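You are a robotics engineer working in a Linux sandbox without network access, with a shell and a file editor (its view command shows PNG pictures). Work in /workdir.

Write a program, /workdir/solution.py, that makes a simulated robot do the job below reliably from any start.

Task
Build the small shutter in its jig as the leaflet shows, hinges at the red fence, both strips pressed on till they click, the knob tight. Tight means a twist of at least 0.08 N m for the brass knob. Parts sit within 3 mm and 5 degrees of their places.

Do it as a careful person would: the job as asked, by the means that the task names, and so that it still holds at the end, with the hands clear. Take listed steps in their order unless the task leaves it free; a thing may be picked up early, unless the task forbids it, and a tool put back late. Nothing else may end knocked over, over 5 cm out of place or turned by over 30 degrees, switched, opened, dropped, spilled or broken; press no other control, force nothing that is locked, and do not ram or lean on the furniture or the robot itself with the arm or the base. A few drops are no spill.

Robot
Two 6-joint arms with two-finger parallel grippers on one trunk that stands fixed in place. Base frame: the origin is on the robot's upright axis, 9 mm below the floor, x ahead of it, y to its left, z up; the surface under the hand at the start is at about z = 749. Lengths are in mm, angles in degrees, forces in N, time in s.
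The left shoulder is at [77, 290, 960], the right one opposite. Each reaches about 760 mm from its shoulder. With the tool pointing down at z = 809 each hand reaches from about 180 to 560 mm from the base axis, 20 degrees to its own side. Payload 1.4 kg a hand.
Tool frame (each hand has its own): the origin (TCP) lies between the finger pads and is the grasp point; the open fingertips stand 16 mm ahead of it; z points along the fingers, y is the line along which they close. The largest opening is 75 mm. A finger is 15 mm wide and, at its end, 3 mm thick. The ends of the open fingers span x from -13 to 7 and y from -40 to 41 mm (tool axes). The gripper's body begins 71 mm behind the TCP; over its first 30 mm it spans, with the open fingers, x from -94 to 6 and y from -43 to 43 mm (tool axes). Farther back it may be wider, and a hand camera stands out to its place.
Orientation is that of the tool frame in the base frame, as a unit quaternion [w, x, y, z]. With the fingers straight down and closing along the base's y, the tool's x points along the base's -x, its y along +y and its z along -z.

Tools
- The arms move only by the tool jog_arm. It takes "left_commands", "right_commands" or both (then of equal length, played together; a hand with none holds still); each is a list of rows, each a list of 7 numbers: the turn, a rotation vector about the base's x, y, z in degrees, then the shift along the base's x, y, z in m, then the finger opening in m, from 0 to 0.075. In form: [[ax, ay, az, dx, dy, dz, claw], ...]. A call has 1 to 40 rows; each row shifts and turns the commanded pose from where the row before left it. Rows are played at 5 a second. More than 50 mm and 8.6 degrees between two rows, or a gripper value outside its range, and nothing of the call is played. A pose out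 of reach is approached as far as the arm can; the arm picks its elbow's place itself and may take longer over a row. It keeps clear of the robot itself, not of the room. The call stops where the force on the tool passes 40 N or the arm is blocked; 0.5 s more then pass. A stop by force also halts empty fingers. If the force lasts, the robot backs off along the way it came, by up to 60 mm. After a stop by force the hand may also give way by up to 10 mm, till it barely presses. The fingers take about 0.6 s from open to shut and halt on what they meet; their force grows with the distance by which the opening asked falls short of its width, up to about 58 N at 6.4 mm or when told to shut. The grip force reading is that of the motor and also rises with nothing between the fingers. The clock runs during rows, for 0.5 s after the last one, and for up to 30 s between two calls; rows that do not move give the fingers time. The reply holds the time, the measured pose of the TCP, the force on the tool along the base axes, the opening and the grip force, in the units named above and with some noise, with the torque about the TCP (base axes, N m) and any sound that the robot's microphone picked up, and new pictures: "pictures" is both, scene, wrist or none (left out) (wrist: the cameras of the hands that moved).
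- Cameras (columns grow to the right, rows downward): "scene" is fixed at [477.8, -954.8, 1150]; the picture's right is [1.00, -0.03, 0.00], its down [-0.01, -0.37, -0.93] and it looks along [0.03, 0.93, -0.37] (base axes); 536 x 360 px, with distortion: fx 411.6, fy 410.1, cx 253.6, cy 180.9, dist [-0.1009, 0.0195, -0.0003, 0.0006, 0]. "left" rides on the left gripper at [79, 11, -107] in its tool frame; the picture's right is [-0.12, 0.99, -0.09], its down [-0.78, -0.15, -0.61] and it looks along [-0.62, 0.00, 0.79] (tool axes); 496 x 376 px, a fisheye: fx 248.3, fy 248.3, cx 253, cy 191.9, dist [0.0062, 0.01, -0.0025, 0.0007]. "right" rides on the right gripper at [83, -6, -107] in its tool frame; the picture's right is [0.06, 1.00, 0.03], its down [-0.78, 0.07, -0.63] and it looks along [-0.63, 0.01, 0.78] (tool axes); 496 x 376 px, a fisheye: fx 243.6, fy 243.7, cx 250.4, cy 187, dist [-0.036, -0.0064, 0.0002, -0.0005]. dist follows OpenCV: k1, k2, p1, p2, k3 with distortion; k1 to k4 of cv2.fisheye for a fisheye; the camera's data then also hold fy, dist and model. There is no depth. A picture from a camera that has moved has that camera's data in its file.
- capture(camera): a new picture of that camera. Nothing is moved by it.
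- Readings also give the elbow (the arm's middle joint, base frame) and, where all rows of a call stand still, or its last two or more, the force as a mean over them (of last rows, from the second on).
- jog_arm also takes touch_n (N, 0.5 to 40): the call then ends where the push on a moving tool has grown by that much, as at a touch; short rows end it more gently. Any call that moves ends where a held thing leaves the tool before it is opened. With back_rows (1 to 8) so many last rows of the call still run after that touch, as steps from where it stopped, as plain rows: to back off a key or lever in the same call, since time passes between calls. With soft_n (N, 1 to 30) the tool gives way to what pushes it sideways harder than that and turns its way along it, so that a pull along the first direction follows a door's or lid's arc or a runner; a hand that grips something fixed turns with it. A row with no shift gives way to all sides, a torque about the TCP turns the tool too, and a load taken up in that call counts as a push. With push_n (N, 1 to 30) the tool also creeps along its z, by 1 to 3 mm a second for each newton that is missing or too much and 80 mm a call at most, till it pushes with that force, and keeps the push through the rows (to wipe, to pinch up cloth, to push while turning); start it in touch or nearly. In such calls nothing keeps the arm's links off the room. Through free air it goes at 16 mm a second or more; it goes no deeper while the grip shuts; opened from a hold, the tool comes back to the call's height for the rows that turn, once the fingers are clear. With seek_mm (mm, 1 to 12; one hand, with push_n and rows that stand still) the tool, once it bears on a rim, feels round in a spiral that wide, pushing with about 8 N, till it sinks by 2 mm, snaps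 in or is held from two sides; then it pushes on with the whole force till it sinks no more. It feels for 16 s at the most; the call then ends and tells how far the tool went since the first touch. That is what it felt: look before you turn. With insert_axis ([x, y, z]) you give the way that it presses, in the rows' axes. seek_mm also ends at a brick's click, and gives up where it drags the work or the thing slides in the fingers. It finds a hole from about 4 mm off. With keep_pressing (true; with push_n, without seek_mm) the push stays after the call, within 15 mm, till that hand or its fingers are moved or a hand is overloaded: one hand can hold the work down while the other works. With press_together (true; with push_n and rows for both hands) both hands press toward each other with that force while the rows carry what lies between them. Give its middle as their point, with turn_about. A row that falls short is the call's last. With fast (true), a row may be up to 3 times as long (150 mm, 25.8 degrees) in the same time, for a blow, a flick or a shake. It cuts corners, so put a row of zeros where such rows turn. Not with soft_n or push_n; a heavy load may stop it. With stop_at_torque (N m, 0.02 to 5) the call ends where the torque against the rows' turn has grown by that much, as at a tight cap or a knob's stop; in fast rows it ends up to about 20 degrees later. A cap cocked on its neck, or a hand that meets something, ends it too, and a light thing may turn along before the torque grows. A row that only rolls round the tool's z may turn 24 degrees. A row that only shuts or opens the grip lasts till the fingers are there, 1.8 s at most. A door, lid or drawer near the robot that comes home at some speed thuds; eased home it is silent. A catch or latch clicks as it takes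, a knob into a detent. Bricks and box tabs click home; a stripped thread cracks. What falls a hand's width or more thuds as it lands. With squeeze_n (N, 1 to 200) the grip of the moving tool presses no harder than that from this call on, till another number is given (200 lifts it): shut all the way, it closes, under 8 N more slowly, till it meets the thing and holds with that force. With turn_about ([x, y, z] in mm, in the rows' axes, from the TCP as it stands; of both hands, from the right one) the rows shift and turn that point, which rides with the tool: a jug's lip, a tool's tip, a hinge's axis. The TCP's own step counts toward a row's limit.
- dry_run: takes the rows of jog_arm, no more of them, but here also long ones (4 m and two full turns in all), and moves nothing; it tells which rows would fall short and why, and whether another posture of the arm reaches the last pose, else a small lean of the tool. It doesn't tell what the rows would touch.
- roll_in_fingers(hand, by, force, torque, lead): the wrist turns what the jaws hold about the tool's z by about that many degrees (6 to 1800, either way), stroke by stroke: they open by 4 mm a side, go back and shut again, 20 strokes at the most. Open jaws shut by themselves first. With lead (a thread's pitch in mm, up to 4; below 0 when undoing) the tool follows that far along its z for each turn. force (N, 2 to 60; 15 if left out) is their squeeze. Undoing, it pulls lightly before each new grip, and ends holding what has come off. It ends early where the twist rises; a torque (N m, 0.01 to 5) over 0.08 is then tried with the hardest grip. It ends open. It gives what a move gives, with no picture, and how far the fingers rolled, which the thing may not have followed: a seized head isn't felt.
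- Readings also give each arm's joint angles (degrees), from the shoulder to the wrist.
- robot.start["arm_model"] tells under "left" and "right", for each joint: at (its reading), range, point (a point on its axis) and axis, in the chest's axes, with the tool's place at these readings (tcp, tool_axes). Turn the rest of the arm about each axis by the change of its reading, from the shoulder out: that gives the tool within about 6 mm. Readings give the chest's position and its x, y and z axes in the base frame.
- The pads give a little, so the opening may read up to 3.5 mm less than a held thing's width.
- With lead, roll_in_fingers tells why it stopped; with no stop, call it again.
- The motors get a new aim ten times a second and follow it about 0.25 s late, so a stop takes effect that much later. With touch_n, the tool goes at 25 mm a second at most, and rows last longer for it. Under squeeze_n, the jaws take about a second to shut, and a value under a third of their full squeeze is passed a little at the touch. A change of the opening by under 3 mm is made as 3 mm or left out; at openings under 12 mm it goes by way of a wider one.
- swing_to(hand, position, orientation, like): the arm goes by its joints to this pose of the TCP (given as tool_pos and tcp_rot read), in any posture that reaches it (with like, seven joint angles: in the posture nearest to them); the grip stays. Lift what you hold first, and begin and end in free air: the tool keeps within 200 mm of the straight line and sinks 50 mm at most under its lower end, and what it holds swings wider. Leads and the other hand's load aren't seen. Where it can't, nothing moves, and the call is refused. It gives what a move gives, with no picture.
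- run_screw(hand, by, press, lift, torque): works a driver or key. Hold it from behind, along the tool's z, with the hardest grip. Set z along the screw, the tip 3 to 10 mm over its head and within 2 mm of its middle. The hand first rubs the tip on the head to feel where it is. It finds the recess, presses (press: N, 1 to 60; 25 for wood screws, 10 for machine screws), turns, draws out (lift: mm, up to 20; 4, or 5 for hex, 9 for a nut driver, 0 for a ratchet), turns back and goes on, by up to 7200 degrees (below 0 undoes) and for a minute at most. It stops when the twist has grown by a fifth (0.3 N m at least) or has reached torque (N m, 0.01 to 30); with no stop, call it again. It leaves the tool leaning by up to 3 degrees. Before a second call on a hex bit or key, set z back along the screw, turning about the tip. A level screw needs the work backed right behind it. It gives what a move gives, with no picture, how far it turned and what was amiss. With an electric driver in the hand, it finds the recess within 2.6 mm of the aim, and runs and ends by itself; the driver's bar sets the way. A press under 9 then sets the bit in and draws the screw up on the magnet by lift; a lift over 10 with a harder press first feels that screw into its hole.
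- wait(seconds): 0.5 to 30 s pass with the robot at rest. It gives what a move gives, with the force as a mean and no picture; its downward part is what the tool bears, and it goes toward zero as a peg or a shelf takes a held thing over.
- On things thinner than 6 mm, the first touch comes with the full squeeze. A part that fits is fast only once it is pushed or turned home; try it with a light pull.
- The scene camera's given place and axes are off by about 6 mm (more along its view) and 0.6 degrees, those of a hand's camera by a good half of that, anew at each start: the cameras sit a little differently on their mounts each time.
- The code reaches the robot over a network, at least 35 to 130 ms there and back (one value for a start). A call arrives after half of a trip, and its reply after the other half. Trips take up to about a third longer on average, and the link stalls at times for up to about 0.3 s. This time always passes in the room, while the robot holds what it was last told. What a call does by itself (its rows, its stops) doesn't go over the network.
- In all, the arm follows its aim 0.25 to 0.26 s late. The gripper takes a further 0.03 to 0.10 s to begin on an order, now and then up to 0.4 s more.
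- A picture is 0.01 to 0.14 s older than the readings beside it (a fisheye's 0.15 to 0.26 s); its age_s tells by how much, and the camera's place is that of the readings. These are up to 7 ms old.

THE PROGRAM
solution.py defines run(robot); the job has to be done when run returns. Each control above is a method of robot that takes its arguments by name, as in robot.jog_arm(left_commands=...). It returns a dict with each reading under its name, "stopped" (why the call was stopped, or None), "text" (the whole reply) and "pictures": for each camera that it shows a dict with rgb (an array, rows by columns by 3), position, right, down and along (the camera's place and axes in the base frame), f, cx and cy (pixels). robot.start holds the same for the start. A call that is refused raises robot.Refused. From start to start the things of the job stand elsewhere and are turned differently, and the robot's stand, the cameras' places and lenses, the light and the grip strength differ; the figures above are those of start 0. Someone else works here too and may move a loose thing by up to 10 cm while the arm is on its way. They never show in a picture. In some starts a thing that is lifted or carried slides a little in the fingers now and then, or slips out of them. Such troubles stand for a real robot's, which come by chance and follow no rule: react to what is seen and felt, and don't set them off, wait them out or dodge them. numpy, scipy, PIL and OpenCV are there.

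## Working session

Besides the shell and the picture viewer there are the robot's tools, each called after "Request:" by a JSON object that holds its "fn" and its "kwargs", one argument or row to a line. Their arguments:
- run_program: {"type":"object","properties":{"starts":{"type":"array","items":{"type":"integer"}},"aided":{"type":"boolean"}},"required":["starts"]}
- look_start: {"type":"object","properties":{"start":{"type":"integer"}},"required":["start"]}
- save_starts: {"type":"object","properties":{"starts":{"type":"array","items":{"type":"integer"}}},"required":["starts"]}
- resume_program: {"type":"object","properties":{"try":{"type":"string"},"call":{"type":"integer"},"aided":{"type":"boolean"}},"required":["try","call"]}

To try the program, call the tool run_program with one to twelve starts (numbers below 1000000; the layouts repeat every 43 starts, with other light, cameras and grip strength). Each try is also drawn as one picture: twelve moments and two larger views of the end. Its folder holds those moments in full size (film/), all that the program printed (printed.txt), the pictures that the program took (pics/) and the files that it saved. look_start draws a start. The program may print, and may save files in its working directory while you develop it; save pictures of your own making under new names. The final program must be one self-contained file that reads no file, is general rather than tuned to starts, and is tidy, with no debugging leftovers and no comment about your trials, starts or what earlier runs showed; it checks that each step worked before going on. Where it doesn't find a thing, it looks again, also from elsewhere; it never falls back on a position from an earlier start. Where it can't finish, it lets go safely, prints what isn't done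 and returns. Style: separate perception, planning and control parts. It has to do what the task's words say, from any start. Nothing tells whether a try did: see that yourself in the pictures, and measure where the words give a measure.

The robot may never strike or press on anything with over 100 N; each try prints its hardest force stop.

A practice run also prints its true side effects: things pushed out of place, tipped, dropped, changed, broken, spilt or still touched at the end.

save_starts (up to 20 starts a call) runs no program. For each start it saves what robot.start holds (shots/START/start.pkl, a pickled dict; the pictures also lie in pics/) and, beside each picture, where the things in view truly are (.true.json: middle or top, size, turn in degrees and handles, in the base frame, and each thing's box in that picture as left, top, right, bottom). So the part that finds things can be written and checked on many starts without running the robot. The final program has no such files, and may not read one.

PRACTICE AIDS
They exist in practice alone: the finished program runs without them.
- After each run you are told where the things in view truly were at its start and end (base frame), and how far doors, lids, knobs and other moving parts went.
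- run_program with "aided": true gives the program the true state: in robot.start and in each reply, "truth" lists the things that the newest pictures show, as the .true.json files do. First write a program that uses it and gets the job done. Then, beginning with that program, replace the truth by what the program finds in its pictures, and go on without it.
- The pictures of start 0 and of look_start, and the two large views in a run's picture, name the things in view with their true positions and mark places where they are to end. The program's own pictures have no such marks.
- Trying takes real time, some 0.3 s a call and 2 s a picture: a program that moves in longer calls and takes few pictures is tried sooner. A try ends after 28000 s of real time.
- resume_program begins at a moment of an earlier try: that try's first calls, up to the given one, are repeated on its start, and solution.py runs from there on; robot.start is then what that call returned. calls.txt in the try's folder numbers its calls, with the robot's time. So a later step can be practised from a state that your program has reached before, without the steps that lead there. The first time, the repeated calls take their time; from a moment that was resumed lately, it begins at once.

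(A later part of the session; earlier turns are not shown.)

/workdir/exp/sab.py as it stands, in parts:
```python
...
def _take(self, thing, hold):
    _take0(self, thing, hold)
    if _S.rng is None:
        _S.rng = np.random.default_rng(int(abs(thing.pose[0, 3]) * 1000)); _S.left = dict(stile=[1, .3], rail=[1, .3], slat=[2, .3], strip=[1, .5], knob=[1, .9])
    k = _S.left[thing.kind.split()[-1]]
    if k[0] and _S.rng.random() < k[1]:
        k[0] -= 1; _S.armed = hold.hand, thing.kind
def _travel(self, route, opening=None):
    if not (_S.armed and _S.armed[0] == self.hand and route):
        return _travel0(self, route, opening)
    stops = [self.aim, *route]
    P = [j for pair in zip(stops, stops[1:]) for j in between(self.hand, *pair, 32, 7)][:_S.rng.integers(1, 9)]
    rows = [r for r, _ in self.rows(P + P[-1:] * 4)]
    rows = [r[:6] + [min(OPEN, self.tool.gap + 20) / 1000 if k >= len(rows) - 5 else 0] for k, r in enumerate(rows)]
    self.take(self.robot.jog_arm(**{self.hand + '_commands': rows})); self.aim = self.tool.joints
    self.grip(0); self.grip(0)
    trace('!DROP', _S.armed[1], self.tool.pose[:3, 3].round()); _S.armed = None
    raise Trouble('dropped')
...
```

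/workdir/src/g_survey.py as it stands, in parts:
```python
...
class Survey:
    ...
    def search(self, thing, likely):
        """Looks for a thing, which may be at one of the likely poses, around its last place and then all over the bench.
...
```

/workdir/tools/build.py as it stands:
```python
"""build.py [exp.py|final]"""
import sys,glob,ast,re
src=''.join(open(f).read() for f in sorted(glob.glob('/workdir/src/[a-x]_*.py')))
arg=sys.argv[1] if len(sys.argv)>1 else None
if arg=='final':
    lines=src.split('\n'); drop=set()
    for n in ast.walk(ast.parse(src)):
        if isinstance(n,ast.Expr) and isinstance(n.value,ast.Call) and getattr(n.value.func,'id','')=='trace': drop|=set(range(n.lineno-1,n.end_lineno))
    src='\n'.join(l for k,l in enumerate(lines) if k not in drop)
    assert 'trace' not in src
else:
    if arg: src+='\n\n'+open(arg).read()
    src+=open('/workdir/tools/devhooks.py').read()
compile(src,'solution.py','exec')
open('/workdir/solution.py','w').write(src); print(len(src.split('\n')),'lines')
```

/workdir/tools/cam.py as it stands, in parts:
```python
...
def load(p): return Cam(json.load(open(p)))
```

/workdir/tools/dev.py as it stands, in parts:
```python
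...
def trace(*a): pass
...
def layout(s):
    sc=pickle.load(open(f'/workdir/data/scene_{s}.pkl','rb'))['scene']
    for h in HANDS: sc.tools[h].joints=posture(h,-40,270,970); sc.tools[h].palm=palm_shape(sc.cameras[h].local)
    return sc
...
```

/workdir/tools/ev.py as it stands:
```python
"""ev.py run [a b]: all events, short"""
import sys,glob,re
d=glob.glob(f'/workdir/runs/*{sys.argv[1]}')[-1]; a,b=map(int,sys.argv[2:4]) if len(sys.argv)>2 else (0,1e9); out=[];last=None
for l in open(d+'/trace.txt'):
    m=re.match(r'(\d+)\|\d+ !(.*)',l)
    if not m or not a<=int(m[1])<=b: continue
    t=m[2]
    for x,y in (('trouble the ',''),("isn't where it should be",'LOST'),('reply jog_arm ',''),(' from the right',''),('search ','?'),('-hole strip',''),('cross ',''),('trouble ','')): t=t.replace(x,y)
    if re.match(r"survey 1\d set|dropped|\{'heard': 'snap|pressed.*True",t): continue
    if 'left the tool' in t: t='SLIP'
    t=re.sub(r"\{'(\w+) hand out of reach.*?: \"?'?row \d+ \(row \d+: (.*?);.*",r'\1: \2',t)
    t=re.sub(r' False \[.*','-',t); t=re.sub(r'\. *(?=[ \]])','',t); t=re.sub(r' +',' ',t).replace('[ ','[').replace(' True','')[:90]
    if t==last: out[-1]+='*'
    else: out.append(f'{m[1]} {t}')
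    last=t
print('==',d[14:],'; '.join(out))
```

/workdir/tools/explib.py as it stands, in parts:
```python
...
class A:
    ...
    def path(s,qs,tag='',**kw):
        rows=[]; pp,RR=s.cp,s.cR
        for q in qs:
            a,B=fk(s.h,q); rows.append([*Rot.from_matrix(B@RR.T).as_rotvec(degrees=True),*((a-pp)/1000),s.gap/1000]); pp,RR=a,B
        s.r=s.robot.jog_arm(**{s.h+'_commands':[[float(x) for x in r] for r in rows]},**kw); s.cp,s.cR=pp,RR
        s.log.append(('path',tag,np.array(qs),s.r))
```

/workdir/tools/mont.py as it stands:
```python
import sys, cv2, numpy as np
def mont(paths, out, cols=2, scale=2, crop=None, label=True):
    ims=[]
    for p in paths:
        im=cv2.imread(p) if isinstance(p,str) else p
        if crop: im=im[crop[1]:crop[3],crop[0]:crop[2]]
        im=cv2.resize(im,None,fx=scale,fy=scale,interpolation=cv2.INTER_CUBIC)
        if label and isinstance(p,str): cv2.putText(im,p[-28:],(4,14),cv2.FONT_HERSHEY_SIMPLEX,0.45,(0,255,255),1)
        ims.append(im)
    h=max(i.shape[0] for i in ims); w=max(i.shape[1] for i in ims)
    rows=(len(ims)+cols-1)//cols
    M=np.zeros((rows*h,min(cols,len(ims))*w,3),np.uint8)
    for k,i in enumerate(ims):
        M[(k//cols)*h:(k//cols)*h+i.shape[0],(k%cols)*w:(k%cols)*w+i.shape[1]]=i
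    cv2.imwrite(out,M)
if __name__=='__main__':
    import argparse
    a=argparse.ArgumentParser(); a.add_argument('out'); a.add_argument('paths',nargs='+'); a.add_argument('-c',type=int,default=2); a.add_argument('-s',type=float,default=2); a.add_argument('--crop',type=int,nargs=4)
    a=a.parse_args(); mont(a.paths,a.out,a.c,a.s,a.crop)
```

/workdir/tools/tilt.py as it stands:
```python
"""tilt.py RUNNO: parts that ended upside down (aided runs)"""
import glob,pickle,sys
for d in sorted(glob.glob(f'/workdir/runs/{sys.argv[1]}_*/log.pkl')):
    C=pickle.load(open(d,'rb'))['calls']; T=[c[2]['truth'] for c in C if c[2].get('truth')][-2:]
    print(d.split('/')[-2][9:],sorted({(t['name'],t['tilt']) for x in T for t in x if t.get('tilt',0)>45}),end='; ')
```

Request:
{"fn": "run_program", "kwargs": {
  "starts": [1080,1089,1090,1091,1092,1093,1101,1103,1104,1105,1106,1107],
  "aided": true
}}

```text
start 1080: the program ran to its end; ended at 1359 s after 618 calls; force stops 0; side effects: none; picture: runs/047_start1080/film.png
truly, at the start (base frame, mm): hinged stile middle [419.0, -162.0, 754.0], turned 0.0 degrees; studded stile middle [518.0, -247.0, 759.0], turned -12.0 degrees; cross rail middle [459.0, 393.0, 744.0], turned 155.0 degrees; cross rail middle [614.0, 462.0, 744.0], turned 39.0 degrees; louver slat middle [302.0, 498.0, 756.0], turned -88.0 degrees; louver slat middle [303.0, 467.0, 756.0], turned -88.0 degrees; louver slat middle [304.0, 436.0, 756.0], turned -88.0 degrees; louver slat middle [305.0, 405.0, 756.0], turned -88.0 degrees; louver slat middle [306.0, 374.0, 756.0], turned -88.0 degrees; louver slat middle [307.0, 343.0, 756.0], turned -88.0 degrees; louver slat middle [308.0, 312.0, 756.0], turned -88.0 degrees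; louver slat middle [299.0, 281.0, 756.0], turned -88.0 degrees; two-hole strip middle [418.0, -392.0, 753.0], turned 179.0 degrees; three-hole strip middle [428.0, -321.0, 753.0], turned 177.0 degrees; brass knob middle [526.0, 141.0, 749.0], turned 171.0 degrees; slat rack middle [306.0, 390.0, 744.0], turned -88.0 degrees
truly, at the end (base frame, mm): hinged stile middle [465.0, 54.0, 764.0], turned -87.0 degrees; studded stile middle [295.0, 45.0, 769.0], turned -87.0 degrees; cross rail middle [371.0, 192.0, 768.0], turned 93.0 degrees; cross rail middle [386.0, -94.0, 768.0], turned 93.0 degrees; louver slat middle [384.0, -52.0, 762.0], turned -87.0 degrees; louver slat middle [382.0, -23.0, 762.0], turned -87.0 degrees; louver slat middle [374.0, 122.0, 762.0], turned -87.0 degrees; louver slat middle [376.0, 93.0, 762.0], turned -87.0 degrees; louver slat middle [377.0, 64.0, 762.0], turned -87.0 degrees; louver slat middle [379.0, 35.0, 762.0], turned -87.0 degrees; louver slat middle [381.0, 6.0, 762.0], turned -87.0 degrees; louver slat middle [373.0, 151.0, 762.0], turned -87.0 degrees; two-hole strip middle [462.0, 53.0, 779.0], turned -87.0 degrees; three-hole strip middle [295.0, 45.0, 779.0], turned -87.0 degrees; brass knob middle [295.0, 45.0, 797.0], turned -22.0 degrees; slat rack middle [306.0, 390.0, 744.0], turned -88.0 degrees
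The shutter is built.
calls 618 pics 183 cpu 72

start 1089: the program ran to its end; ended at 1575 s after 721 calls; force stops 0; side effects: none; picture: runs/047_start1089/film.png
truly, at the start (base frame, mm): hinged stile middle [599.0, -163.0, 761.0], turned 1.0 degrees; studded stile middle [578.0, -282.0, 766.0], turned 4.0 degrees; cross rail middle [493.0, 334.0, 751.0], turned 22.0 degrees; cross rail middle [620.0, 424.0, 751.0], turned -36.0 degrees; louver slat middle [324.0, 421.0, 763.0], turned -70.0 degrees; louver slat middle [334.0, 393.0, 763.0], turned -70.0 degrees; louver slat middle [344.0, 366.0, 763.0], turned -70.0 degrees; louver slat middle [354.0, 338.0, 763.0], turned -70.0 degrees; louver slat middle [364.0, 310.0, 763.0], turned -70.0 degrees; louver slat middle [373.0, 283.0, 763.0], turned -70.0 degrees; louver slat middle [383.0, 255.0, 763.0], turned -70.0 degrees; louver slat middle [393.0, 228.0, 763.0], turned -70.0 degrees; two-hole strip middle [613.0, -430.0, 760.0], turned 3.0 degrees; three-hole strip middle [600.0, -367.0, 760.0], turned -2.0 degrees; brass knob middle [681.0, 48.0, 756.0], turned 104.0 degrees; slat rack middle [359.0, 324.0, 751.0], turned -70.0 degrees
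truly, at the end (base frame, mm): hinged stile middle [574.0, 68.0, 770.0], turned -78.0 degrees; studded stile middle [415.0, 35.0, 775.0], turned -78.0 degrees; cross rail middle [466.0, 183.0, 773.0], turned 102.0 degrees; cross rail middle [520.0, -81.0, 773.0], turned -78.0 degrees; louver slat middle [473.0, 145.0, 768.0], turned -78.0 degrees; louver slat middle [484.0, 92.0, 768.0], turned -78.0 degrees; louver slat middle [479.0, 119.0, 768.0], turned -78.0 degrees; louver slat middle [490.0, 65.0, 768.0], turned -78.0 degrees; louver slat middle [496.0, 38.0, 768.0], turned -78.0 degrees; louver slat middle [501.0, 11.0, 768.0], turned -78.0 degrees; louver slat middle [506.0, -16.0, 768.0], turned -78.0 degrees; louver slat middle [512.0, -43.0, 768.0], turned -78.0 degrees; two-hole strip middle [571.0, 67.0, 785.0], turned 102.0 degrees; three-hole strip middle [415.0, 35.0, 785.0], turned 102.0 degrees; brass knob middle [415.0, 35.0, 801.0], turned -89.0 degrees; slat rack middle [357.0, 329.0, 751.0], turned -71.0 degrees
The shutter is built.
calls 721 pics 204 cpu 97

start 1090: the program ran to its end; ended at 1628 s after 733 calls; force stops 0; side effects: none; picture: runs/047_start1090/film.png
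truly, at the start (base frame, mm): hinged stile middle [463.0, -417.0, 755.0], turned 4.0 degrees; studded stile middle [491.0, -357.0, 760.0], turned 2.0 degrees; cross rail middle [633.0, 169.0, 745.0], turned 0.0 degrees; cross rail middle [744.0, 183.0, 745.0], turned -178.0 degrees; louver slat middle [467.0, 311.0, 757.0], turned -75.0 degrees; louver slat middle [475.0, 283.0, 757.0], turned -75.0 degrees; louver slat middle [483.0, 254.0, 757.0], turned -75.0 degrees; louver slat middle [491.0, 225.0, 757.0], turned -75.0 degrees; louver slat middle [498.0, 196.0, 757.0], turned -75.0 degrees; louver slat middle [506.0, 167.0, 757.0], turned -75.0 degrees; louver slat middle [514.0, 138.0, 757.0], turned -75.0 degrees; louver slat middle [522.0, 110.0, 757.0], turned -75.0 degrees; two-hole strip middle [510.0, -603.0, 754.0], turned 34.0 degrees; three-hole strip middle [486.0, -547.0, 754.0], turned 35.0 degrees; brass knob middle [608.0, -264.0, 750.0], turned 141.0 degrees; slat rack middle [495.0, 210.0, 745.0], turned -75.0 degrees
truly, at the end (base frame, mm): hinged stile middle [583.0, -142.0, 764.0], turned -99.0 degrees; studded stile middle [421.0, -115.0, 769.0], turned -99.0 degrees; cross rail middle [523.0, 8.0, 768.0], turned 81.0 degrees; cross rail middle [479.0, -264.0, 768.0], turned 81.0 degrees; louver slat middle [516.0, -32.0, 762.0], turned -99.0 degrees; louver slat middle [512.0, -59.0, 762.0], turned -99.0 degrees; louver slat middle [508.0, -87.0, 762.0], turned -99.0 degrees; louver slat middle [503.0, -114.0, 762.0], turned -99.0 degrees; louver slat middle [499.0, -142.0, 762.0], turned -99.0 degrees; louver slat middle [494.0, -170.0, 762.0], turned -99.0 degrees; louver slat middle [490.0, -197.0, 762.0], turned -99.0 degrees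; louver slat middle [485.0, -225.0, 762.0], turned -99.0 degrees; two-hole strip middle [580.0, -141.0, 779.0], turned 81.0 degrees; three-hole strip middle [421.0, -115.0, 779.0], turned 81.0 degrees; brass knob middle [421.0, -115.0, 796.0], turned 107.0 degrees; strip rest middle [497.0, -570.0, 744.0], turned -61.0 degrees
The shutter is built.
calls 733 pics 217 cpu 114

start 1091: the program ran to its end; ended at 1518 s after 688 calls; force stops 0; side effects: none; picture: runs/047_start1091/film.png
truly, at the start (base frame, mm): hinged stile middle [435.0, -231.0, 755.0], turned -164.0 degrees; studded stile middle [393.0, -153.0, 760.0], turned -160.0 degrees; cross rail middle [395.0, 381.0, 745.0], turned 19.0 degrees; cross rail middle [556.0, 395.0, 745.0], turned -54.0 degrees; louver slat middle [238.0, 495.0, 757.0], turned -81.0 degrees; louver slat middle [243.0, 466.0, 757.0], turned -81.0 degrees; louver slat middle [247.0, 438.0, 757.0], turned -81.0 degrees; louver slat middle [252.0, 409.0, 757.0], turned -81.0 degrees; louver slat middle [256.0, 381.0, 757.0], turned -81.0 degrees; louver slat middle [261.0, 352.0, 757.0], turned -81.0 degrees; louver slat middle [266.0, 323.0, 757.0], turned -81.0 degrees; louver slat middle [270.0, 295.0, 757.0], turned -81.0 degrees; two-hole strip middle [542.0, -365.0, 755.0], turned -160.0 degrees; three-hole strip middle [514.0, -296.0, 755.0], turned -154.0 degrees; brass knob middle [473.0, 175.0, 750.0], turned 121.0 degrees; slat rack middle [254.0, 395.0, 746.0], turned -81.0 degrees
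truly, at the end (base frame, mm): hinged stile middle [443.0, 78.0, 764.0], turned -77.0 degrees; studded stile middle [288.0, 42.0, 769.0], turned -77.0 degrees; cross rail middle [333.0, 190.0, 768.0], turned 103.0 degrees; cross rail middle [395.0, -70.0, 768.0], turned -77.0 degrees; louver slat middle [386.0, -32.0, 762.0], turned -77.0 degrees; louver slat middle [367.0, 47.0, 762.0], turned -77.0 degrees; louver slat middle [361.0, 73.0, 762.0], turned -77.0 degrees; louver slat middle [342.0, 152.0, 762.0], turned -77.0 degrees; louver slat middle [348.0, 126.0, 762.0], turned -77.0 degrees; louver slat middle [354.0, 99.0, 762.0], turned -77.0 degrees; louver slat middle [373.0, 20.0, 762.0], turned 103.0 degrees; louver slat middle [379.0, -6.0, 762.0], turned 103.0 degrees; two-hole strip middle [440.0, 77.0, 779.0], turned -77.0 degrees; three-hole strip middle [288.0, 42.0, 779.0], turned -77.0 degrees; brass knob middle [288.0, 42.0, 795.0], turned 80.0 degrees; slat rack middle [253.0, 400.0, 746.0], turned -81.0 degrees
The shutter is built.
calls 688 pics 212 cpu 127

start 1092: the program ran to its end; ended at 1518 s after 694 calls; force stops 0; side effects: none; picture: runs/047_start1092/film.png
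truly, at the start (base frame, mm): hinged stile middle [373.0, -210.0, 757.0], turned -21.0 degrees; studded stile middle [304.0, -260.0, 761.0], turned -25.0 degrees; cross rail middle [512.0, 310.0, 747.0], turned -22.0 degrees; cross rail middle [778.0, 182.0, 747.0], turned -153.0 degrees; louver slat middle [416.0, 463.0, 759.0], turned -99.0 degrees; louver slat middle [411.0, 435.0, 759.0], turned -99.0 degrees; louver slat middle [406.0, 406.0, 759.0], turned -99.0 degrees; louver slat middle [402.0, 377.0, 759.0], turned -99.0 degrees; louver slat middle [377.0, 352.0, 759.0], turned -100.0 degrees; louver slat middle [392.0, 319.0, 759.0], turned -99.0 degrees; louver slat middle [387.0, 291.0, 759.0], turned -99.0 degrees; louver slat middle [383.0, 262.0, 759.0], turned -99.0 degrees; two-hole strip middle [362.0, -397.0, 755.0], turned 150.0 degrees; three-hole strip middle [338.0, -458.0, 755.0], turned -31.0 degrees; brass knob middle [506.0, -88.0, 752.0], turned -97.0 degrees; slat rack middle [399.0, 363.0, 747.0], turned -99.0 degrees
truly, at the end (base frame, mm): hinged stile middle [473.0, -17.0, 766.0], turned -103.0 degrees; studded stile middle [317.0, 21.0, 771.0], turned -104.0 degrees; cross rail middle [425.0, 134.0, 769.0], turned -104.0 degrees; cross rail middle [363.0, -128.0, 769.0], turned -104.0 degrees; louver slat middle [372.0, -90.0, 764.0], turned -104.0 degrees; louver slat middle [378.0, -64.0, 764.0], turned -104.0 degrees; louver slat middle [385.0, -37.0, 764.0], turned -104.0 degrees; louver slat middle [391.0, -11.0, 764.0], turned -104.0 degrees; louver slat middle [416.0, 96.0, 764.0], turned -104.0 degrees; louver slat middle [397.0, 16.0, 764.0], turned -104.0 degrees; louver slat middle [404.0, 43.0, 764.0], turned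 -104.0 degrees; louver slat middle [410.0, 69.0, 764.0], turned -104.0 degrees; two-hole strip middle [470.0, -16.0, 780.0], turned -103.0 degrees; three-hole strip middle [317.0, 21.0, 780.0], turned 77.0 degrees; brass knob middle [317.0, 21.0, 797.0], turned 59.0 degrees; strip rest middle [353.0, -424.0, 746.0], turned -114.0 degrees
The shutter is built.
calls 694 pics 205 cpu 103

start 1093: the program ran to its end; ended at 1358 s after 630 calls; force stops 0; side effects: none; picture: runs/047_start1093/film.png
truly, at the start (base frame, mm): hinged stile middle [305.0, -634.0, 766.0], turned 7.0 degrees; studded stile middle [292.0, -385.0, 771.0], turned 178.0 degrees; cross rail middle [466.0, 132.0, 756.0], turned -12.0 degrees; cross rail middle [652.0, 158.0, 756.0], turned -96.0 degrees; louver slat middle [394.0, 303.0, 768.0], turned -111.0 degrees; louver slat middle [371.0, 280.0, 768.0], turned -111.0 degrees; louver slat middle [373.0, 247.0, 768.0], turned -111.0 degrees; louver slat middle [362.0, 219.0, 768.0], turned -111.0 degrees; louver slat middle [352.0, 190.0, 768.0], turned -111.0 degrees; louver slat middle [341.0, 162.0, 768.0], turned -111.0 degrees; louver slat middle [330.0, 134.0, 768.0], turned -111.0 degrees; louver slat middle [320.0, 106.0, 768.0], turned -111.0 degrees; two-hole strip middle [346.0, -477.0, 765.0], turned -13.0 degrees; three-hole strip middle [339.0, -536.0, 765.0], turned 165.0 degrees; brass knob middle [472.0, -335.0, 762.0], turned -1.0 degrees; slat rack middle [357.0, 204.0, 757.0], turned -111.0 degrees
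truly, at the end (base frame, mm): hinged stile middle [452.0, -137.0, 776.0], turned -101.0 degrees; studded stile middle [290.0, -103.0, 781.0], turned -102.0 degrees; cross rail middle [398.0, 16.0, 779.0], turned 78.0 degrees; cross rail middle [342.0, -256.0, 779.0], turned -102.0 degrees; louver slat middle [361.0, -161.0, 774.0], turned -102.0 degrees; louver slat middle [373.0, -106.0, 774.0], turned -102.0 degrees; louver slat middle [367.0, -133.0, 774.0], turned -102.0 degrees; louver slat middle [379.0, -78.0, 774.0], turned -102.0 degrees; louver slat middle [384.0, -51.0, 774.0], turned -102.0 degrees; louver slat middle [390.0, -23.0, 774.0], turned -102.0 degrees; louver slat middle [356.0, -189.0, 774.0], turned 78.0 degrees; louver slat middle [351.0, -216.0, 774.0], turned -102.0 degrees; two-hole strip middle [449.0, -137.0, 791.0], turned 79.0 degrees; three-hole strip middle [290.0, -103.0, 791.0], turned -102.0 degrees; brass knob middle [290.0, -103.0, 808.0], turned -16.0 degrees; strip rest middle [344.0, -503.0, 755.0], turned -94.0 degrees
The shutter is built.
calls 630 pics 188 cpu 88

start 1101: the program ran to its end; ended at 1394 s after 638 calls; force stops 0; side effects: none; picture: runs/047_start1101/film.png
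truly, at the start (base frame, mm): hinged stile middle [336.0, -237.0, 748.0], turned 179.0 degrees; studded stile middle [309.0, -322.0, 753.0], turned -3.0 degrees; cross rail middle [511.0, 258.0, 738.0], turned 6.0 degrees; cross rail middle [626.0, 359.0, 738.0], turned 128.0 degrees; louver slat middle [362.0, 463.0, 750.0], turned -95.0 degrees; louver slat middle [371.0, 432.0, 750.0], turned -95.0 degrees; louver slat middle [357.0, 403.0, 750.0], turned -95.0 degrees; louver slat middle [354.0, 373.0, 750.0], turned -95.0 degrees; louver slat middle [351.0, 343.0, 750.0], turned -95.0 degrees; louver slat middle [349.0, 313.0, 750.0], turned -95.0 degrees; louver slat middle [346.0, 283.0, 750.0], turned -95.0 degrees; louver slat middle [343.0, 253.0, 750.0], turned -95.0 degrees; two-hole strip middle [287.0, -502.0, 747.0], turned 149.0 degrees; three-hole strip middle [316.0, -449.0, 747.0], turned -29.0 degrees; brass knob middle [517.0, -16.0, 743.0], turned 161.0 degrees; slat rack middle [353.0, 358.0, 739.0], turned -95.0 degrees
truly, at the end (base frame, mm): hinged stile middle [442.0, -37.0, 758.0], turned -98.0 degrees; studded stile middle [277.0, -13.0, 763.0], turned -98.0 degrees; cross rail middle [378.0, 114.0, 761.0], turned 82.0 degrees; cross rail middle [339.0, -163.0, 761.0], turned 82.0 degrees; louver slat middle [348.0, -94.0, 755.0], turned -98.0 degrees; louver slat middle [344.0, -122.0, 755.0], turned -98.0 degrees; louver slat middle [352.0, -66.0, 755.0], turned -98.0 degrees; louver slat middle [355.0, -38.0, 755.0], turned -98.0 degrees; louver slat middle [359.0, -10.0, 755.0], turned -98.0 degrees; louver slat middle [363.0, 18.0, 755.0], turned -98.0 degrees; louver slat middle [367.0, 46.0, 755.0], turned -98.0 degrees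; louver slat middle [371.0, 74.0, 755.0], turned -98.0 degrees; two-hole strip middle [439.0, -36.0, 773.0], turned -98.0 degrees; three-hole strip middle [277.0, -13.0, 773.0], turned 82.0 degrees; brass knob middle [277.0, -13.0, 790.0], turned -80.0 degrees; strip rest middle [302.0, -477.0, 737.0], turned -111.0 degrees
The shutter is built.
calls 638 pics 188 cpu 82

start 1103: the program ran to its end; ended at 1612 s after 711 calls; force stops 0; side effects: none; picture: runs/047_start1103/film.png
truly, at the start (base frame, mm): hinged stile middle [539.0, -247.0, 751.0], turned 11.0 degrees; studded stile middle [574.0, -136.0, 756.0], turned 14.0 degrees; cross rail middle [556.0, 369.0, 741.0], turned 11.0 degrees; cross rail middle [786.0, 333.0, 741.0], turned -52.0 degrees; louver slat middle [378.0, 494.0, 753.0], turned -74.0 degrees; louver slat middle [386.0, 466.0, 753.0], turned -74.0 degrees; louver slat middle [395.0, 438.0, 753.0], turned -74.0 degrees; louver slat middle [403.0, 410.0, 753.0], turned -74.0 degrees; louver slat middle [406.0, 380.0, 753.0], turned -73.0 degrees; louver slat middle [420.0, 353.0, 753.0], turned -74.0 degrees; louver slat middle [428.0, 325.0, 753.0], turned -74.0 degrees; louver slat middle [436.0, 297.0, 753.0], turned -74.0 degrees; two-hole strip middle [632.0, -364.0, 750.0], turned 9.0 degrees; three-hole strip middle [629.0, -301.0, 750.0], turned 6.0 degrees; brass knob middle [658.0, -42.0, 746.0], turned -112.0 degrees; slat rack middle [407.0, 396.0, 742.0], turned -74.0 degrees
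truly, at the end (base frame, mm): hinged stile middle [585.0, 72.0, 761.0], turned -86.0 degrees; studded stile middle [423.0, 60.0, 765.0], turned -86.0 degrees; cross rail middle [493.0, 201.0, 764.0], turned -86.0 degrees; cross rail middle [512.0, -70.0, 764.0], turned -86.0 degrees; louver slat middle [509.0, -30.0, 758.0], turned -86.0 degrees; louver slat middle [505.0, 25.0, 758.0], turned -86.0 degrees; louver slat middle [501.0, 80.0, 758.0], turned -86.0 degrees; louver slat middle [495.0, 162.0, 758.0], turned -86.0 degrees; louver slat middle [497.0, 135.0, 758.0], turned -86.0 degrees; louver slat middle [499.0, 107.0, 758.0], turned -86.0 degrees; louver slat middle [503.0, 52.0, 758.0], turned -86.0 degrees; louver slat middle [507.0, -3.0, 758.0], turned -86.0 degrees; two-hole strip middle [582.0, 72.0, 775.0], turned 94.0 degrees; three-hole strip middle [423.0, 60.0, 775.0], turned 94.0 degrees; brass knob middle [423.0, 60.0, 792.0], turned 38.0 degrees; slat rack middle [407.0, 394.0, 742.0], turned -74.0 degrees
The shutter is built.
calls 711 pics 203 cpu 92

start 1104: the program ran to its end; ended at 1649 s after 758 calls; force stops 0; side effects: none; picture: runs/047_start1104/film.png
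truly, at the start (base frame, mm): hinged stile middle [419.0, -276.0, 767.0], turned -5.0 degrees; studded stile middle [436.0, -352.0, 772.0], turned -10.0 degrees; cross rail middle [649.0, 252.0, 756.0], turned -14.0 degrees; cross rail middle [759.0, 261.0, 756.0], turned 163.0 degrees; louver slat middle [498.0, 390.0, 769.0], turned -87.0 degrees; louver slat middle [500.0, 360.0, 769.0], turned -87.0 degrees; louver slat middle [501.0, 330.0, 769.0], turned -87.0 degrees; louver slat middle [503.0, 300.0, 769.0], turned -87.0 degrees; louver slat middle [504.0, 270.0, 769.0], turned -87.0 degrees; louver slat middle [487.0, 239.0, 769.0], turned -87.0 degrees; louver slat middle [507.0, 210.0, 769.0], turned -87.0 degrees; louver slat middle [508.0, 180.0, 769.0], turned -87.0 degrees; two-hole strip middle [452.0, -462.0, 765.0], turned 154.0 degrees; three-hole strip middle [411.0, -517.0, 765.0], turned 157.0 degrees; brass knob middle [661.0, -162.0, 762.0], turned 138.0 degrees; slat rack middle [503.0, 285.0, 757.0], turned -87.0 degrees
truly, at the end (base frame, mm): hinged stile middle [562.0, -79.0, 776.0], turned -104.0 degrees; studded stile middle [401.0, -39.0, 781.0], turned -104.0 degrees; cross rail middle [513.0, 76.0, 780.0], turned -104.0 degrees; cross rail middle [447.0, -193.0, 780.0], turned -104.0 degrees; louver slat middle [469.0, -99.0, 774.0], turned -104.0 degrees; louver slat middle [483.0, -44.0, 774.0], turned -104.0 degrees; louver slat middle [496.0, 10.0, 774.0], turned -104.0 degrees; louver slat middle [490.0, -17.0, 774.0], turned -104.0 degrees; louver slat middle [476.0, -72.0, 774.0], turned -104.0 degrees; louver slat middle [503.0, 37.0, 774.0], turned -104.0 degrees; louver slat middle [462.0, -126.0, 774.0], turned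 -104.0 degrees; louver slat middle [456.0, -154.0, 774.0], turned -104.0 degrees; two-hole strip middle [559.0, -78.0, 791.0], turned -104.0 degrees; three-hole strip middle [401.0, -39.0, 791.0], turned -104.0 degrees; brass knob middle [401.0, -39.0, 808.0], turned 52.0 degrees; strip rest middle [430.0, -491.0, 755.0], turned -120.0 degrees
The shutter is built.
calls 758 pics 220 cpu 83

start 1105: the program ran to its end; ended at 1412 s after 651 calls; force stops 0; side effects: none; picture: runs/047_start1105/film.png
truly, at the start (base frame, mm): hinged stile middle [433.0, -342.0, 766.0], turned -11.0 degrees; studded stile middle [433.0, -404.0, 771.0], turned -9.0 degrees; cross rail middle [578.0, 181.0, 755.0], turned -179.0 degrees; cross rail middle [635.0, -36.0, 755.0], turned 170.0 degrees; louver slat middle [408.0, 277.0, 768.0], turned -90.0 degrees; louver slat middle [413.0, 246.0, 768.0], turned -90.0 degrees; louver slat middle [413.0, 216.0, 768.0], turned -90.0 degrees; louver slat middle [413.0, 185.0, 768.0], turned -90.0 degrees; louver slat middle [412.0, 155.0, 768.0], turned -90.0 degrees; louver slat middle [412.0, 124.0, 768.0], turned -90.0 degrees; louver slat middle [422.0, 93.0, 768.0], turned -91.0 degrees; louver slat middle [412.0, 63.0, 768.0], turned -90.0 degrees; two-hole strip middle [453.0, -543.0, 765.0], turned 171.0 degrees; three-hole strip middle [457.0, -487.0, 765.0], turned -13.0 degrees; brass knob middle [569.0, -194.0, 761.0], turned 71.0 degrees; slat rack middle [412.0, 170.0, 756.0], turned -90.0 degrees
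truly, at the end (base frame, mm): hinged stile middle [521.0, -158.0, 776.0], turned -97.0 degrees; studded stile middle [353.0, -136.0, 781.0], turned -98.0 degrees; cross rail middle [453.0, -7.0, 779.0], turned -98.0 degrees; cross rail middle [417.0, -287.0, 779.0], turned 82.0 degrees; louver slat middle [449.0, -47.0, 773.0], turned -98.0 degrees; louver slat middle [445.0, -76.0, 773.0], turned -98.0 degrees; louver slat middle [440.0, -104.0, 773.0], turned -98.0 degrees; louver slat middle [437.0, -132.0, 773.0], turned -98.0 degrees; louver slat middle [433.0, -161.0, 773.0], turned -98.0 degrees; louver slat middle [429.0, -189.0, 773.0], turned -98.0 degrees; louver slat middle [426.0, -217.0, 773.0], turned -98.0 degrees; louver slat middle [422.0, -246.0, 773.0], turned -98.0 degrees; two-hole strip middle [517.0, -158.0, 791.0], turned -97.0 degrees; three-hole strip middle [353.0, -136.0, 791.0], turned 82.0 degrees; brass knob middle [353.0, -136.0, 808.0], turned -171.0 degrees; strip rest middle [451.0, -515.0, 755.0], turned -95.0 degrees
The shutter is built.
calls 651 pics 185 cpu 84

start 1106: the program ran to its end; ended at 1307 s after 599 calls; force stops 0; side effects: none; picture: runs/047_start1106/film.png
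truly, at the start (base frame, mm): hinged stile middle [388.0, -248.0, 762.0], turned -14.0 degrees; studded stile middle [347.0, -329.0, 767.0], turned -180.0 degrees; cross rail middle [435.0, 326.0, 752.0], turned 179.0 degrees; cross rail middle [584.0, 350.0, 752.0], turned -37.0 degrees; louver slat middle [329.0, 377.0, 764.0], turned -90.0 degrees; louver slat middle [329.0, 348.0, 764.0], turned -90.0 degrees; louver slat middle [329.0, 319.0, 764.0], turned -90.0 degrees; louver slat middle [329.0, 290.0, 764.0], turned -90.0 degrees; louver slat middle [329.0, 260.0, 764.0], turned -90.0 degrees; louver slat middle [330.0, 231.0, 764.0], turned -90.0 degrees; louver slat middle [330.0, 202.0, 764.0], turned -90.0 degrees; louver slat middle [330.0, 173.0, 764.0], turned -90.0 degrees; two-hole strip middle [366.0, -490.0, 762.0], turned 155.0 degrees; three-hole strip middle [391.0, -427.0, 762.0], turned 155.0 degrees; brass knob middle [552.0, -78.0, 758.0], turned -48.0 degrees; slat rack middle [329.0, 275.0, 753.0], turned -90.0 degrees
truly, at the end (base frame, mm): hinged stile middle [461.0, -49.0, 772.0], turned -91.0 degrees; studded stile middle [300.0, -45.0, 777.0], turned -91.0 degrees; cross rail middle [382.0, 87.0, 775.0], turned 89.0 degrees; cross rail middle [376.0, -181.0, 775.0], turned -91.0 degrees; louver slat middle [379.0, -87.0, 769.0], turned -91.0 degrees; louver slat middle [380.0, -33.0, 769.0], turned -91.0 degrees; louver slat middle [382.0, 49.0, 769.0], turned -91.0 degrees; louver slat middle [381.0, 22.0, 769.0], turned -91.0 degrees; louver slat middle [381.0, -6.0, 769.0], turned -91.0 degrees; louver slat middle [379.0, -60.0, 769.0], turned -91.0 degrees; louver slat middle [378.0, -115.0, 769.0], turned 89.0 degrees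; louver slat middle [377.0, -142.0, 769.0], turned 89.0 degrees; two-hole strip middle [458.0, -48.0, 786.0], turned -91.0 degrees; three-hole strip middle [300.0, -45.0, 786.0], turned -91.0 degrees; brass knob middle [300.0, -45.0, 802.0], turned 62.0 degrees; strip rest middle [382.0, -457.0, 752.0], turned -115.0 degrees
The shutter is built.
calls 599 pics 182 cpu 79

start 1107: the program ran to its end; ended at 1681 s after 765 calls; force stops 0; side effects: none; picture: runs/047_start1107/film.png
truly, at the start (base frame, mm): hinged stile middle [485.0, -307.0, 750.0], turned -168.0 degrees; studded stile middle [456.0, -229.0, 755.0], turned -177.0 degrees; cross rail middle [502.0, 260.0, 741.0], turned -176.0 degrees; cross rail middle [579.0, 213.0, 741.0], turned 19.0 degrees; louver slat middle [386.0, 396.0, 752.0], turned -92.0 degrees; louver slat middle [364.0, 368.0, 752.0], turned -92.0 degrees; louver slat middle [363.0, 339.0, 752.0], turned -92.0 degrees; louver slat middle [362.0, 310.0, 752.0], turned -92.0 degrees; louver slat middle [361.0, 281.0, 752.0], turned -92.0 degrees; louver slat middle [361.0, 252.0, 752.0], turned -92.0 degrees; louver slat middle [360.0, 223.0, 752.0], turned -92.0 degrees; louver slat middle [359.0, 194.0, 752.0], turned -92.0 degrees; two-hole strip middle [611.0, -438.0, 749.0], turned -158.0 degrees; three-hole strip middle [608.0, -371.0, 749.0], turned -162.0 degrees; brass knob middle [706.0, -223.0, 746.0], turned -154.0 degrees; slat rack middle [362.0, 295.0, 741.0], turned -92.0 degrees
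truly, at the end (base frame, mm): hinged stile middle [525.0, -17.0, 760.0], turned -84.0 degrees; studded stile middle [365.0, -33.0, 765.0], turned -84.0 degrees; cross rail middle [431.0, 109.0, 763.0], turned -84.0 degrees; cross rail middle [457.0, -158.0, 763.0], turned -84.0 degrees; louver slat middle [453.0, -119.0, 757.0], turned -84.0 degrees; louver slat middle [450.0, -92.0, 757.0], turned -84.0 degrees; louver slat middle [442.0, -11.0, 757.0], turned -84.0 degrees; louver slat middle [440.0, 16.0, 757.0], turned -84.0 degrees; louver slat middle [435.0, 70.0, 757.0], turned -84.0 degrees; louver slat middle [437.0, 43.0, 757.0], turned -84.0 degrees; louver slat middle [445.0, -38.0, 757.0], turned -84.0 degrees; louver slat middle [448.0, -65.0, 757.0], turned -84.0 degrees; two-hole strip middle [522.0, -17.0, 774.0], turned -84.0 degrees; three-hole strip middle [365.0, -33.0, 774.0], turned -84.0 degrees; brass knob middle [365.0, -33.0, 790.0], turned 117.0 degrees; slat rack middle [362.0, 300.0, 741.0], turned -92.0 degrees
The shutter is built.
calls 765 pics 224 cpu 114
```

```bash
cd /workdir && sed -i "s/^    for h in HANDS: sc.tools\[h\].joints=posture(h,-40,270,970); /    sc.clicked=False\n&/" tools/dev.py; for d in runs/047_*; do python3 tools/ev.py $(basename $d) | sed -E 's/\?[a-z -]+ [0-9]+ \[[^]]*\] \[[^]]*\]; //g; s/(dragged \[[^]]*\]) \[[^]]*\] \[[^;]*;/\1;/g; s/[0-9]+ pressed [a-z]+ [0-9]+ False; //g' | cut -c1-600; done; timeout 300 python3 tools/tilt.py 047 | cut -c1-200
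```

```text
== 047_start1080 313 sits slat 5 [91 84 18 7] [-0.2 4.8 11.4 -0.3 3.2 6.1]; 316 sits slat 5 [102 87 15 9] [0.2 0.2 -0.1 0.2 0.2 -0.1]; 609 tightened left 28 9 0.04 32 0.17
== 047_start1089 40 survey 22 set(); 101 studded stile didn't go in; 712 tightened left 32 7 0.03 32 0.28
== 047_start1090 136 dragged [-73.58 -4.58 -0]; 145 151 159 dragged [-37.16 5.62 -0]; 168 174 540 knob LOST; 548 554 724 tightened right 31 10 0.06 44 0.21
== 047_start1091 61 hinged stile LOST; 69 75 83 SLIP; 83 gap 0.00 29.85; 83 hinged stile LOST; 92 98 420 three didn't go in*; 679 tightened left 27 11 0.04 44 0.22
== 047_start1092 67 drawn out studded stile 5.07 29.10; 153 dragged [-57.63 -15.29 -0]; 162 168 380 sits slat 6 [97 89 28 14] [-3.1 4.8 13.8 -3.1 4.2 14.4]; 383 sits slat 6 [142 116 10 10] [-0 0.1 -0.1 -0 -0 -0]; 413 sits slat 7 [108 83 10 7] [0.1 0.2 -0 0.1 0.1 -0]; 439 sits slat 8 [107 94 19 10] [-1.5 4.2 11.6 -1.5 4 11.8]; 442 sits slat 8 [145 129 23 11] [-1.3 2.9 10.3 -1.3 2.8 11.5]; 442 slat 8 sits askew; 449 gap 0.00 4.85; 449 slat LOST; 459 465 685 tightened left 32 8 0.05 44 0.23
== 047_start1093 37 drawn out studded stile 0.00 63.10; 308 slat 5 didn't go in; 621 tightened right 27 9 0.04 32 0.25
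== 047_start1101 36 drawn out hinged stile 32.00 14.04; 63 drawn out studded stile 12.05 41.97; 375 drawn out three 27.96 26.87; 417 drawn out two 28.14 52.76; 453 knob LOST; 461 467 629 tightened left 23 12 0.05 32 0.22
== 047_start1103 28 survey 16 {'knob'}; 40 survey 22 set(); 189 dragged [-60.88 64.34 -0]; 198 205 702 tightened left 32 8 0.04 32 0.17
== 047_start1104 190 dragged [-64.45 51.43 -0]; 199 206 213 dragged [-51.51 15.89 -0]; 222 228 328 slat 2 didn't go in; 749 tightened left 31 9 0.02 44 0.26
== 047_start1105 642 tightened right 32 9 0.04 32 0.20
== 047_start1106 590 tightened right 32 7 0.04 32 0.20
== 047_start1107 151 rail LOST; 159 165 473 SLIP; 473 gap 0.00 29.96; 473 three LOST; 482 489 489 neighbour rest [578 113 98 8]; 756 tightened left 32 10 0.02 32 0.26
1080 []; 1089 []; 1090 []; 1091 []; 1092 []; 1093 []; 1101 []; 1103 []; 1104 []; 1105 []; 1106 []; 1107 []; 
```

```bash
cd /workdir && cat > /tmp/t4.py <<'E'
import glob,pickle,re,os
for d in sorted(glob.glob('runs/0[34]*')):
    if not os.path.exists(d+'/trace.txt'): continue
    T=open(d+'/trace.txt').read()
    if 'left the tool' not in T or 'DROP' in T: continue
    try: C=pickle.load(open(d+'/log.pkl','rb'))['calls']
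    except Exception: continue
    mv=g=None; done=False
    for l in T.split('\n'):
        if ' move ' in l: mv=re.search(r'move ([a-z -]+)',l)[1]; done=False
        if ' gripped ' in l: g=int(l.split('|')[0])
        if ' sits knob' in l: done=True
        if '!reply' in l and 'left the tool' in l and not done and g:
            c=int(l.split('|')[0]); h='left' if 'left hand' in l else 'right'
            a,b=C[g-1][2],C[c-1][2]
            print(d[5:],mv,c-g,'calls',round(b['time_s']-a['time_s']),'s',[round(y-x) for x,y in zip(a[h+'_tool_pos'],b[h+'_tool_pos'])])
E
python3 /tmp/t4.py
```

```text
036_start1 studded stile  1 calls 2 s [-1, 0, 30]
036_start1 knob  2 calls 4 s [-24, -163, 96]
038_start34 two-hole strip  1 calls 2 s [1, 1, 32]
038_start34 two-hole strip  1 calls 2 s [-1, 2, 18]
038_start34 two-hole strip  2 calls 4 s [34, 72, 74]
042_start1041 hinged stile  2 calls 4 s [11, 48, 80]
042_start1041 hinged stile  1 calls 2 s [0, 0, 31]
043_start1075 cross rail  2 calls 4 s [-68, 21, 115]
043_start1075 three-hole strip  1 calls 2 s [-1, 0, 29]
043_start1086 two-hole strip  2 calls 7 s [-23, -77, 72]
043_start1086 two-hole strip  2 calls 5 s [-22, -31, 37]
043_start1100 three-hole strip  2 calls 6 s [-46, 424, 68]
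044_start1113 studded stile  1 calls 2 s [3, 0, 33]
047_start1091 hinged stile  1 calls 2 s [2, 0, 33]
047_start1107 three-hole strip  1 calls 2 s [-1, 0, 30]
```

```bash
cd /workdir && sed -i 's/dict(stile=\[1, .3\], rail=\[1, .3\], slat=\[2, .3\], strip=\[1, .5\], knob=\[1, .9\])/dict(stile=[1, .5], rail=[1, .5], slat=[0, .3], strip=[1, .6], knob=[1, .6])/; s/_S.rng.integers(1, 9)/_S.rng.integers(1, 7)/' exp/sab.py && python3 tools/build.py exp/sab.py
```

```text
3068 lines
```

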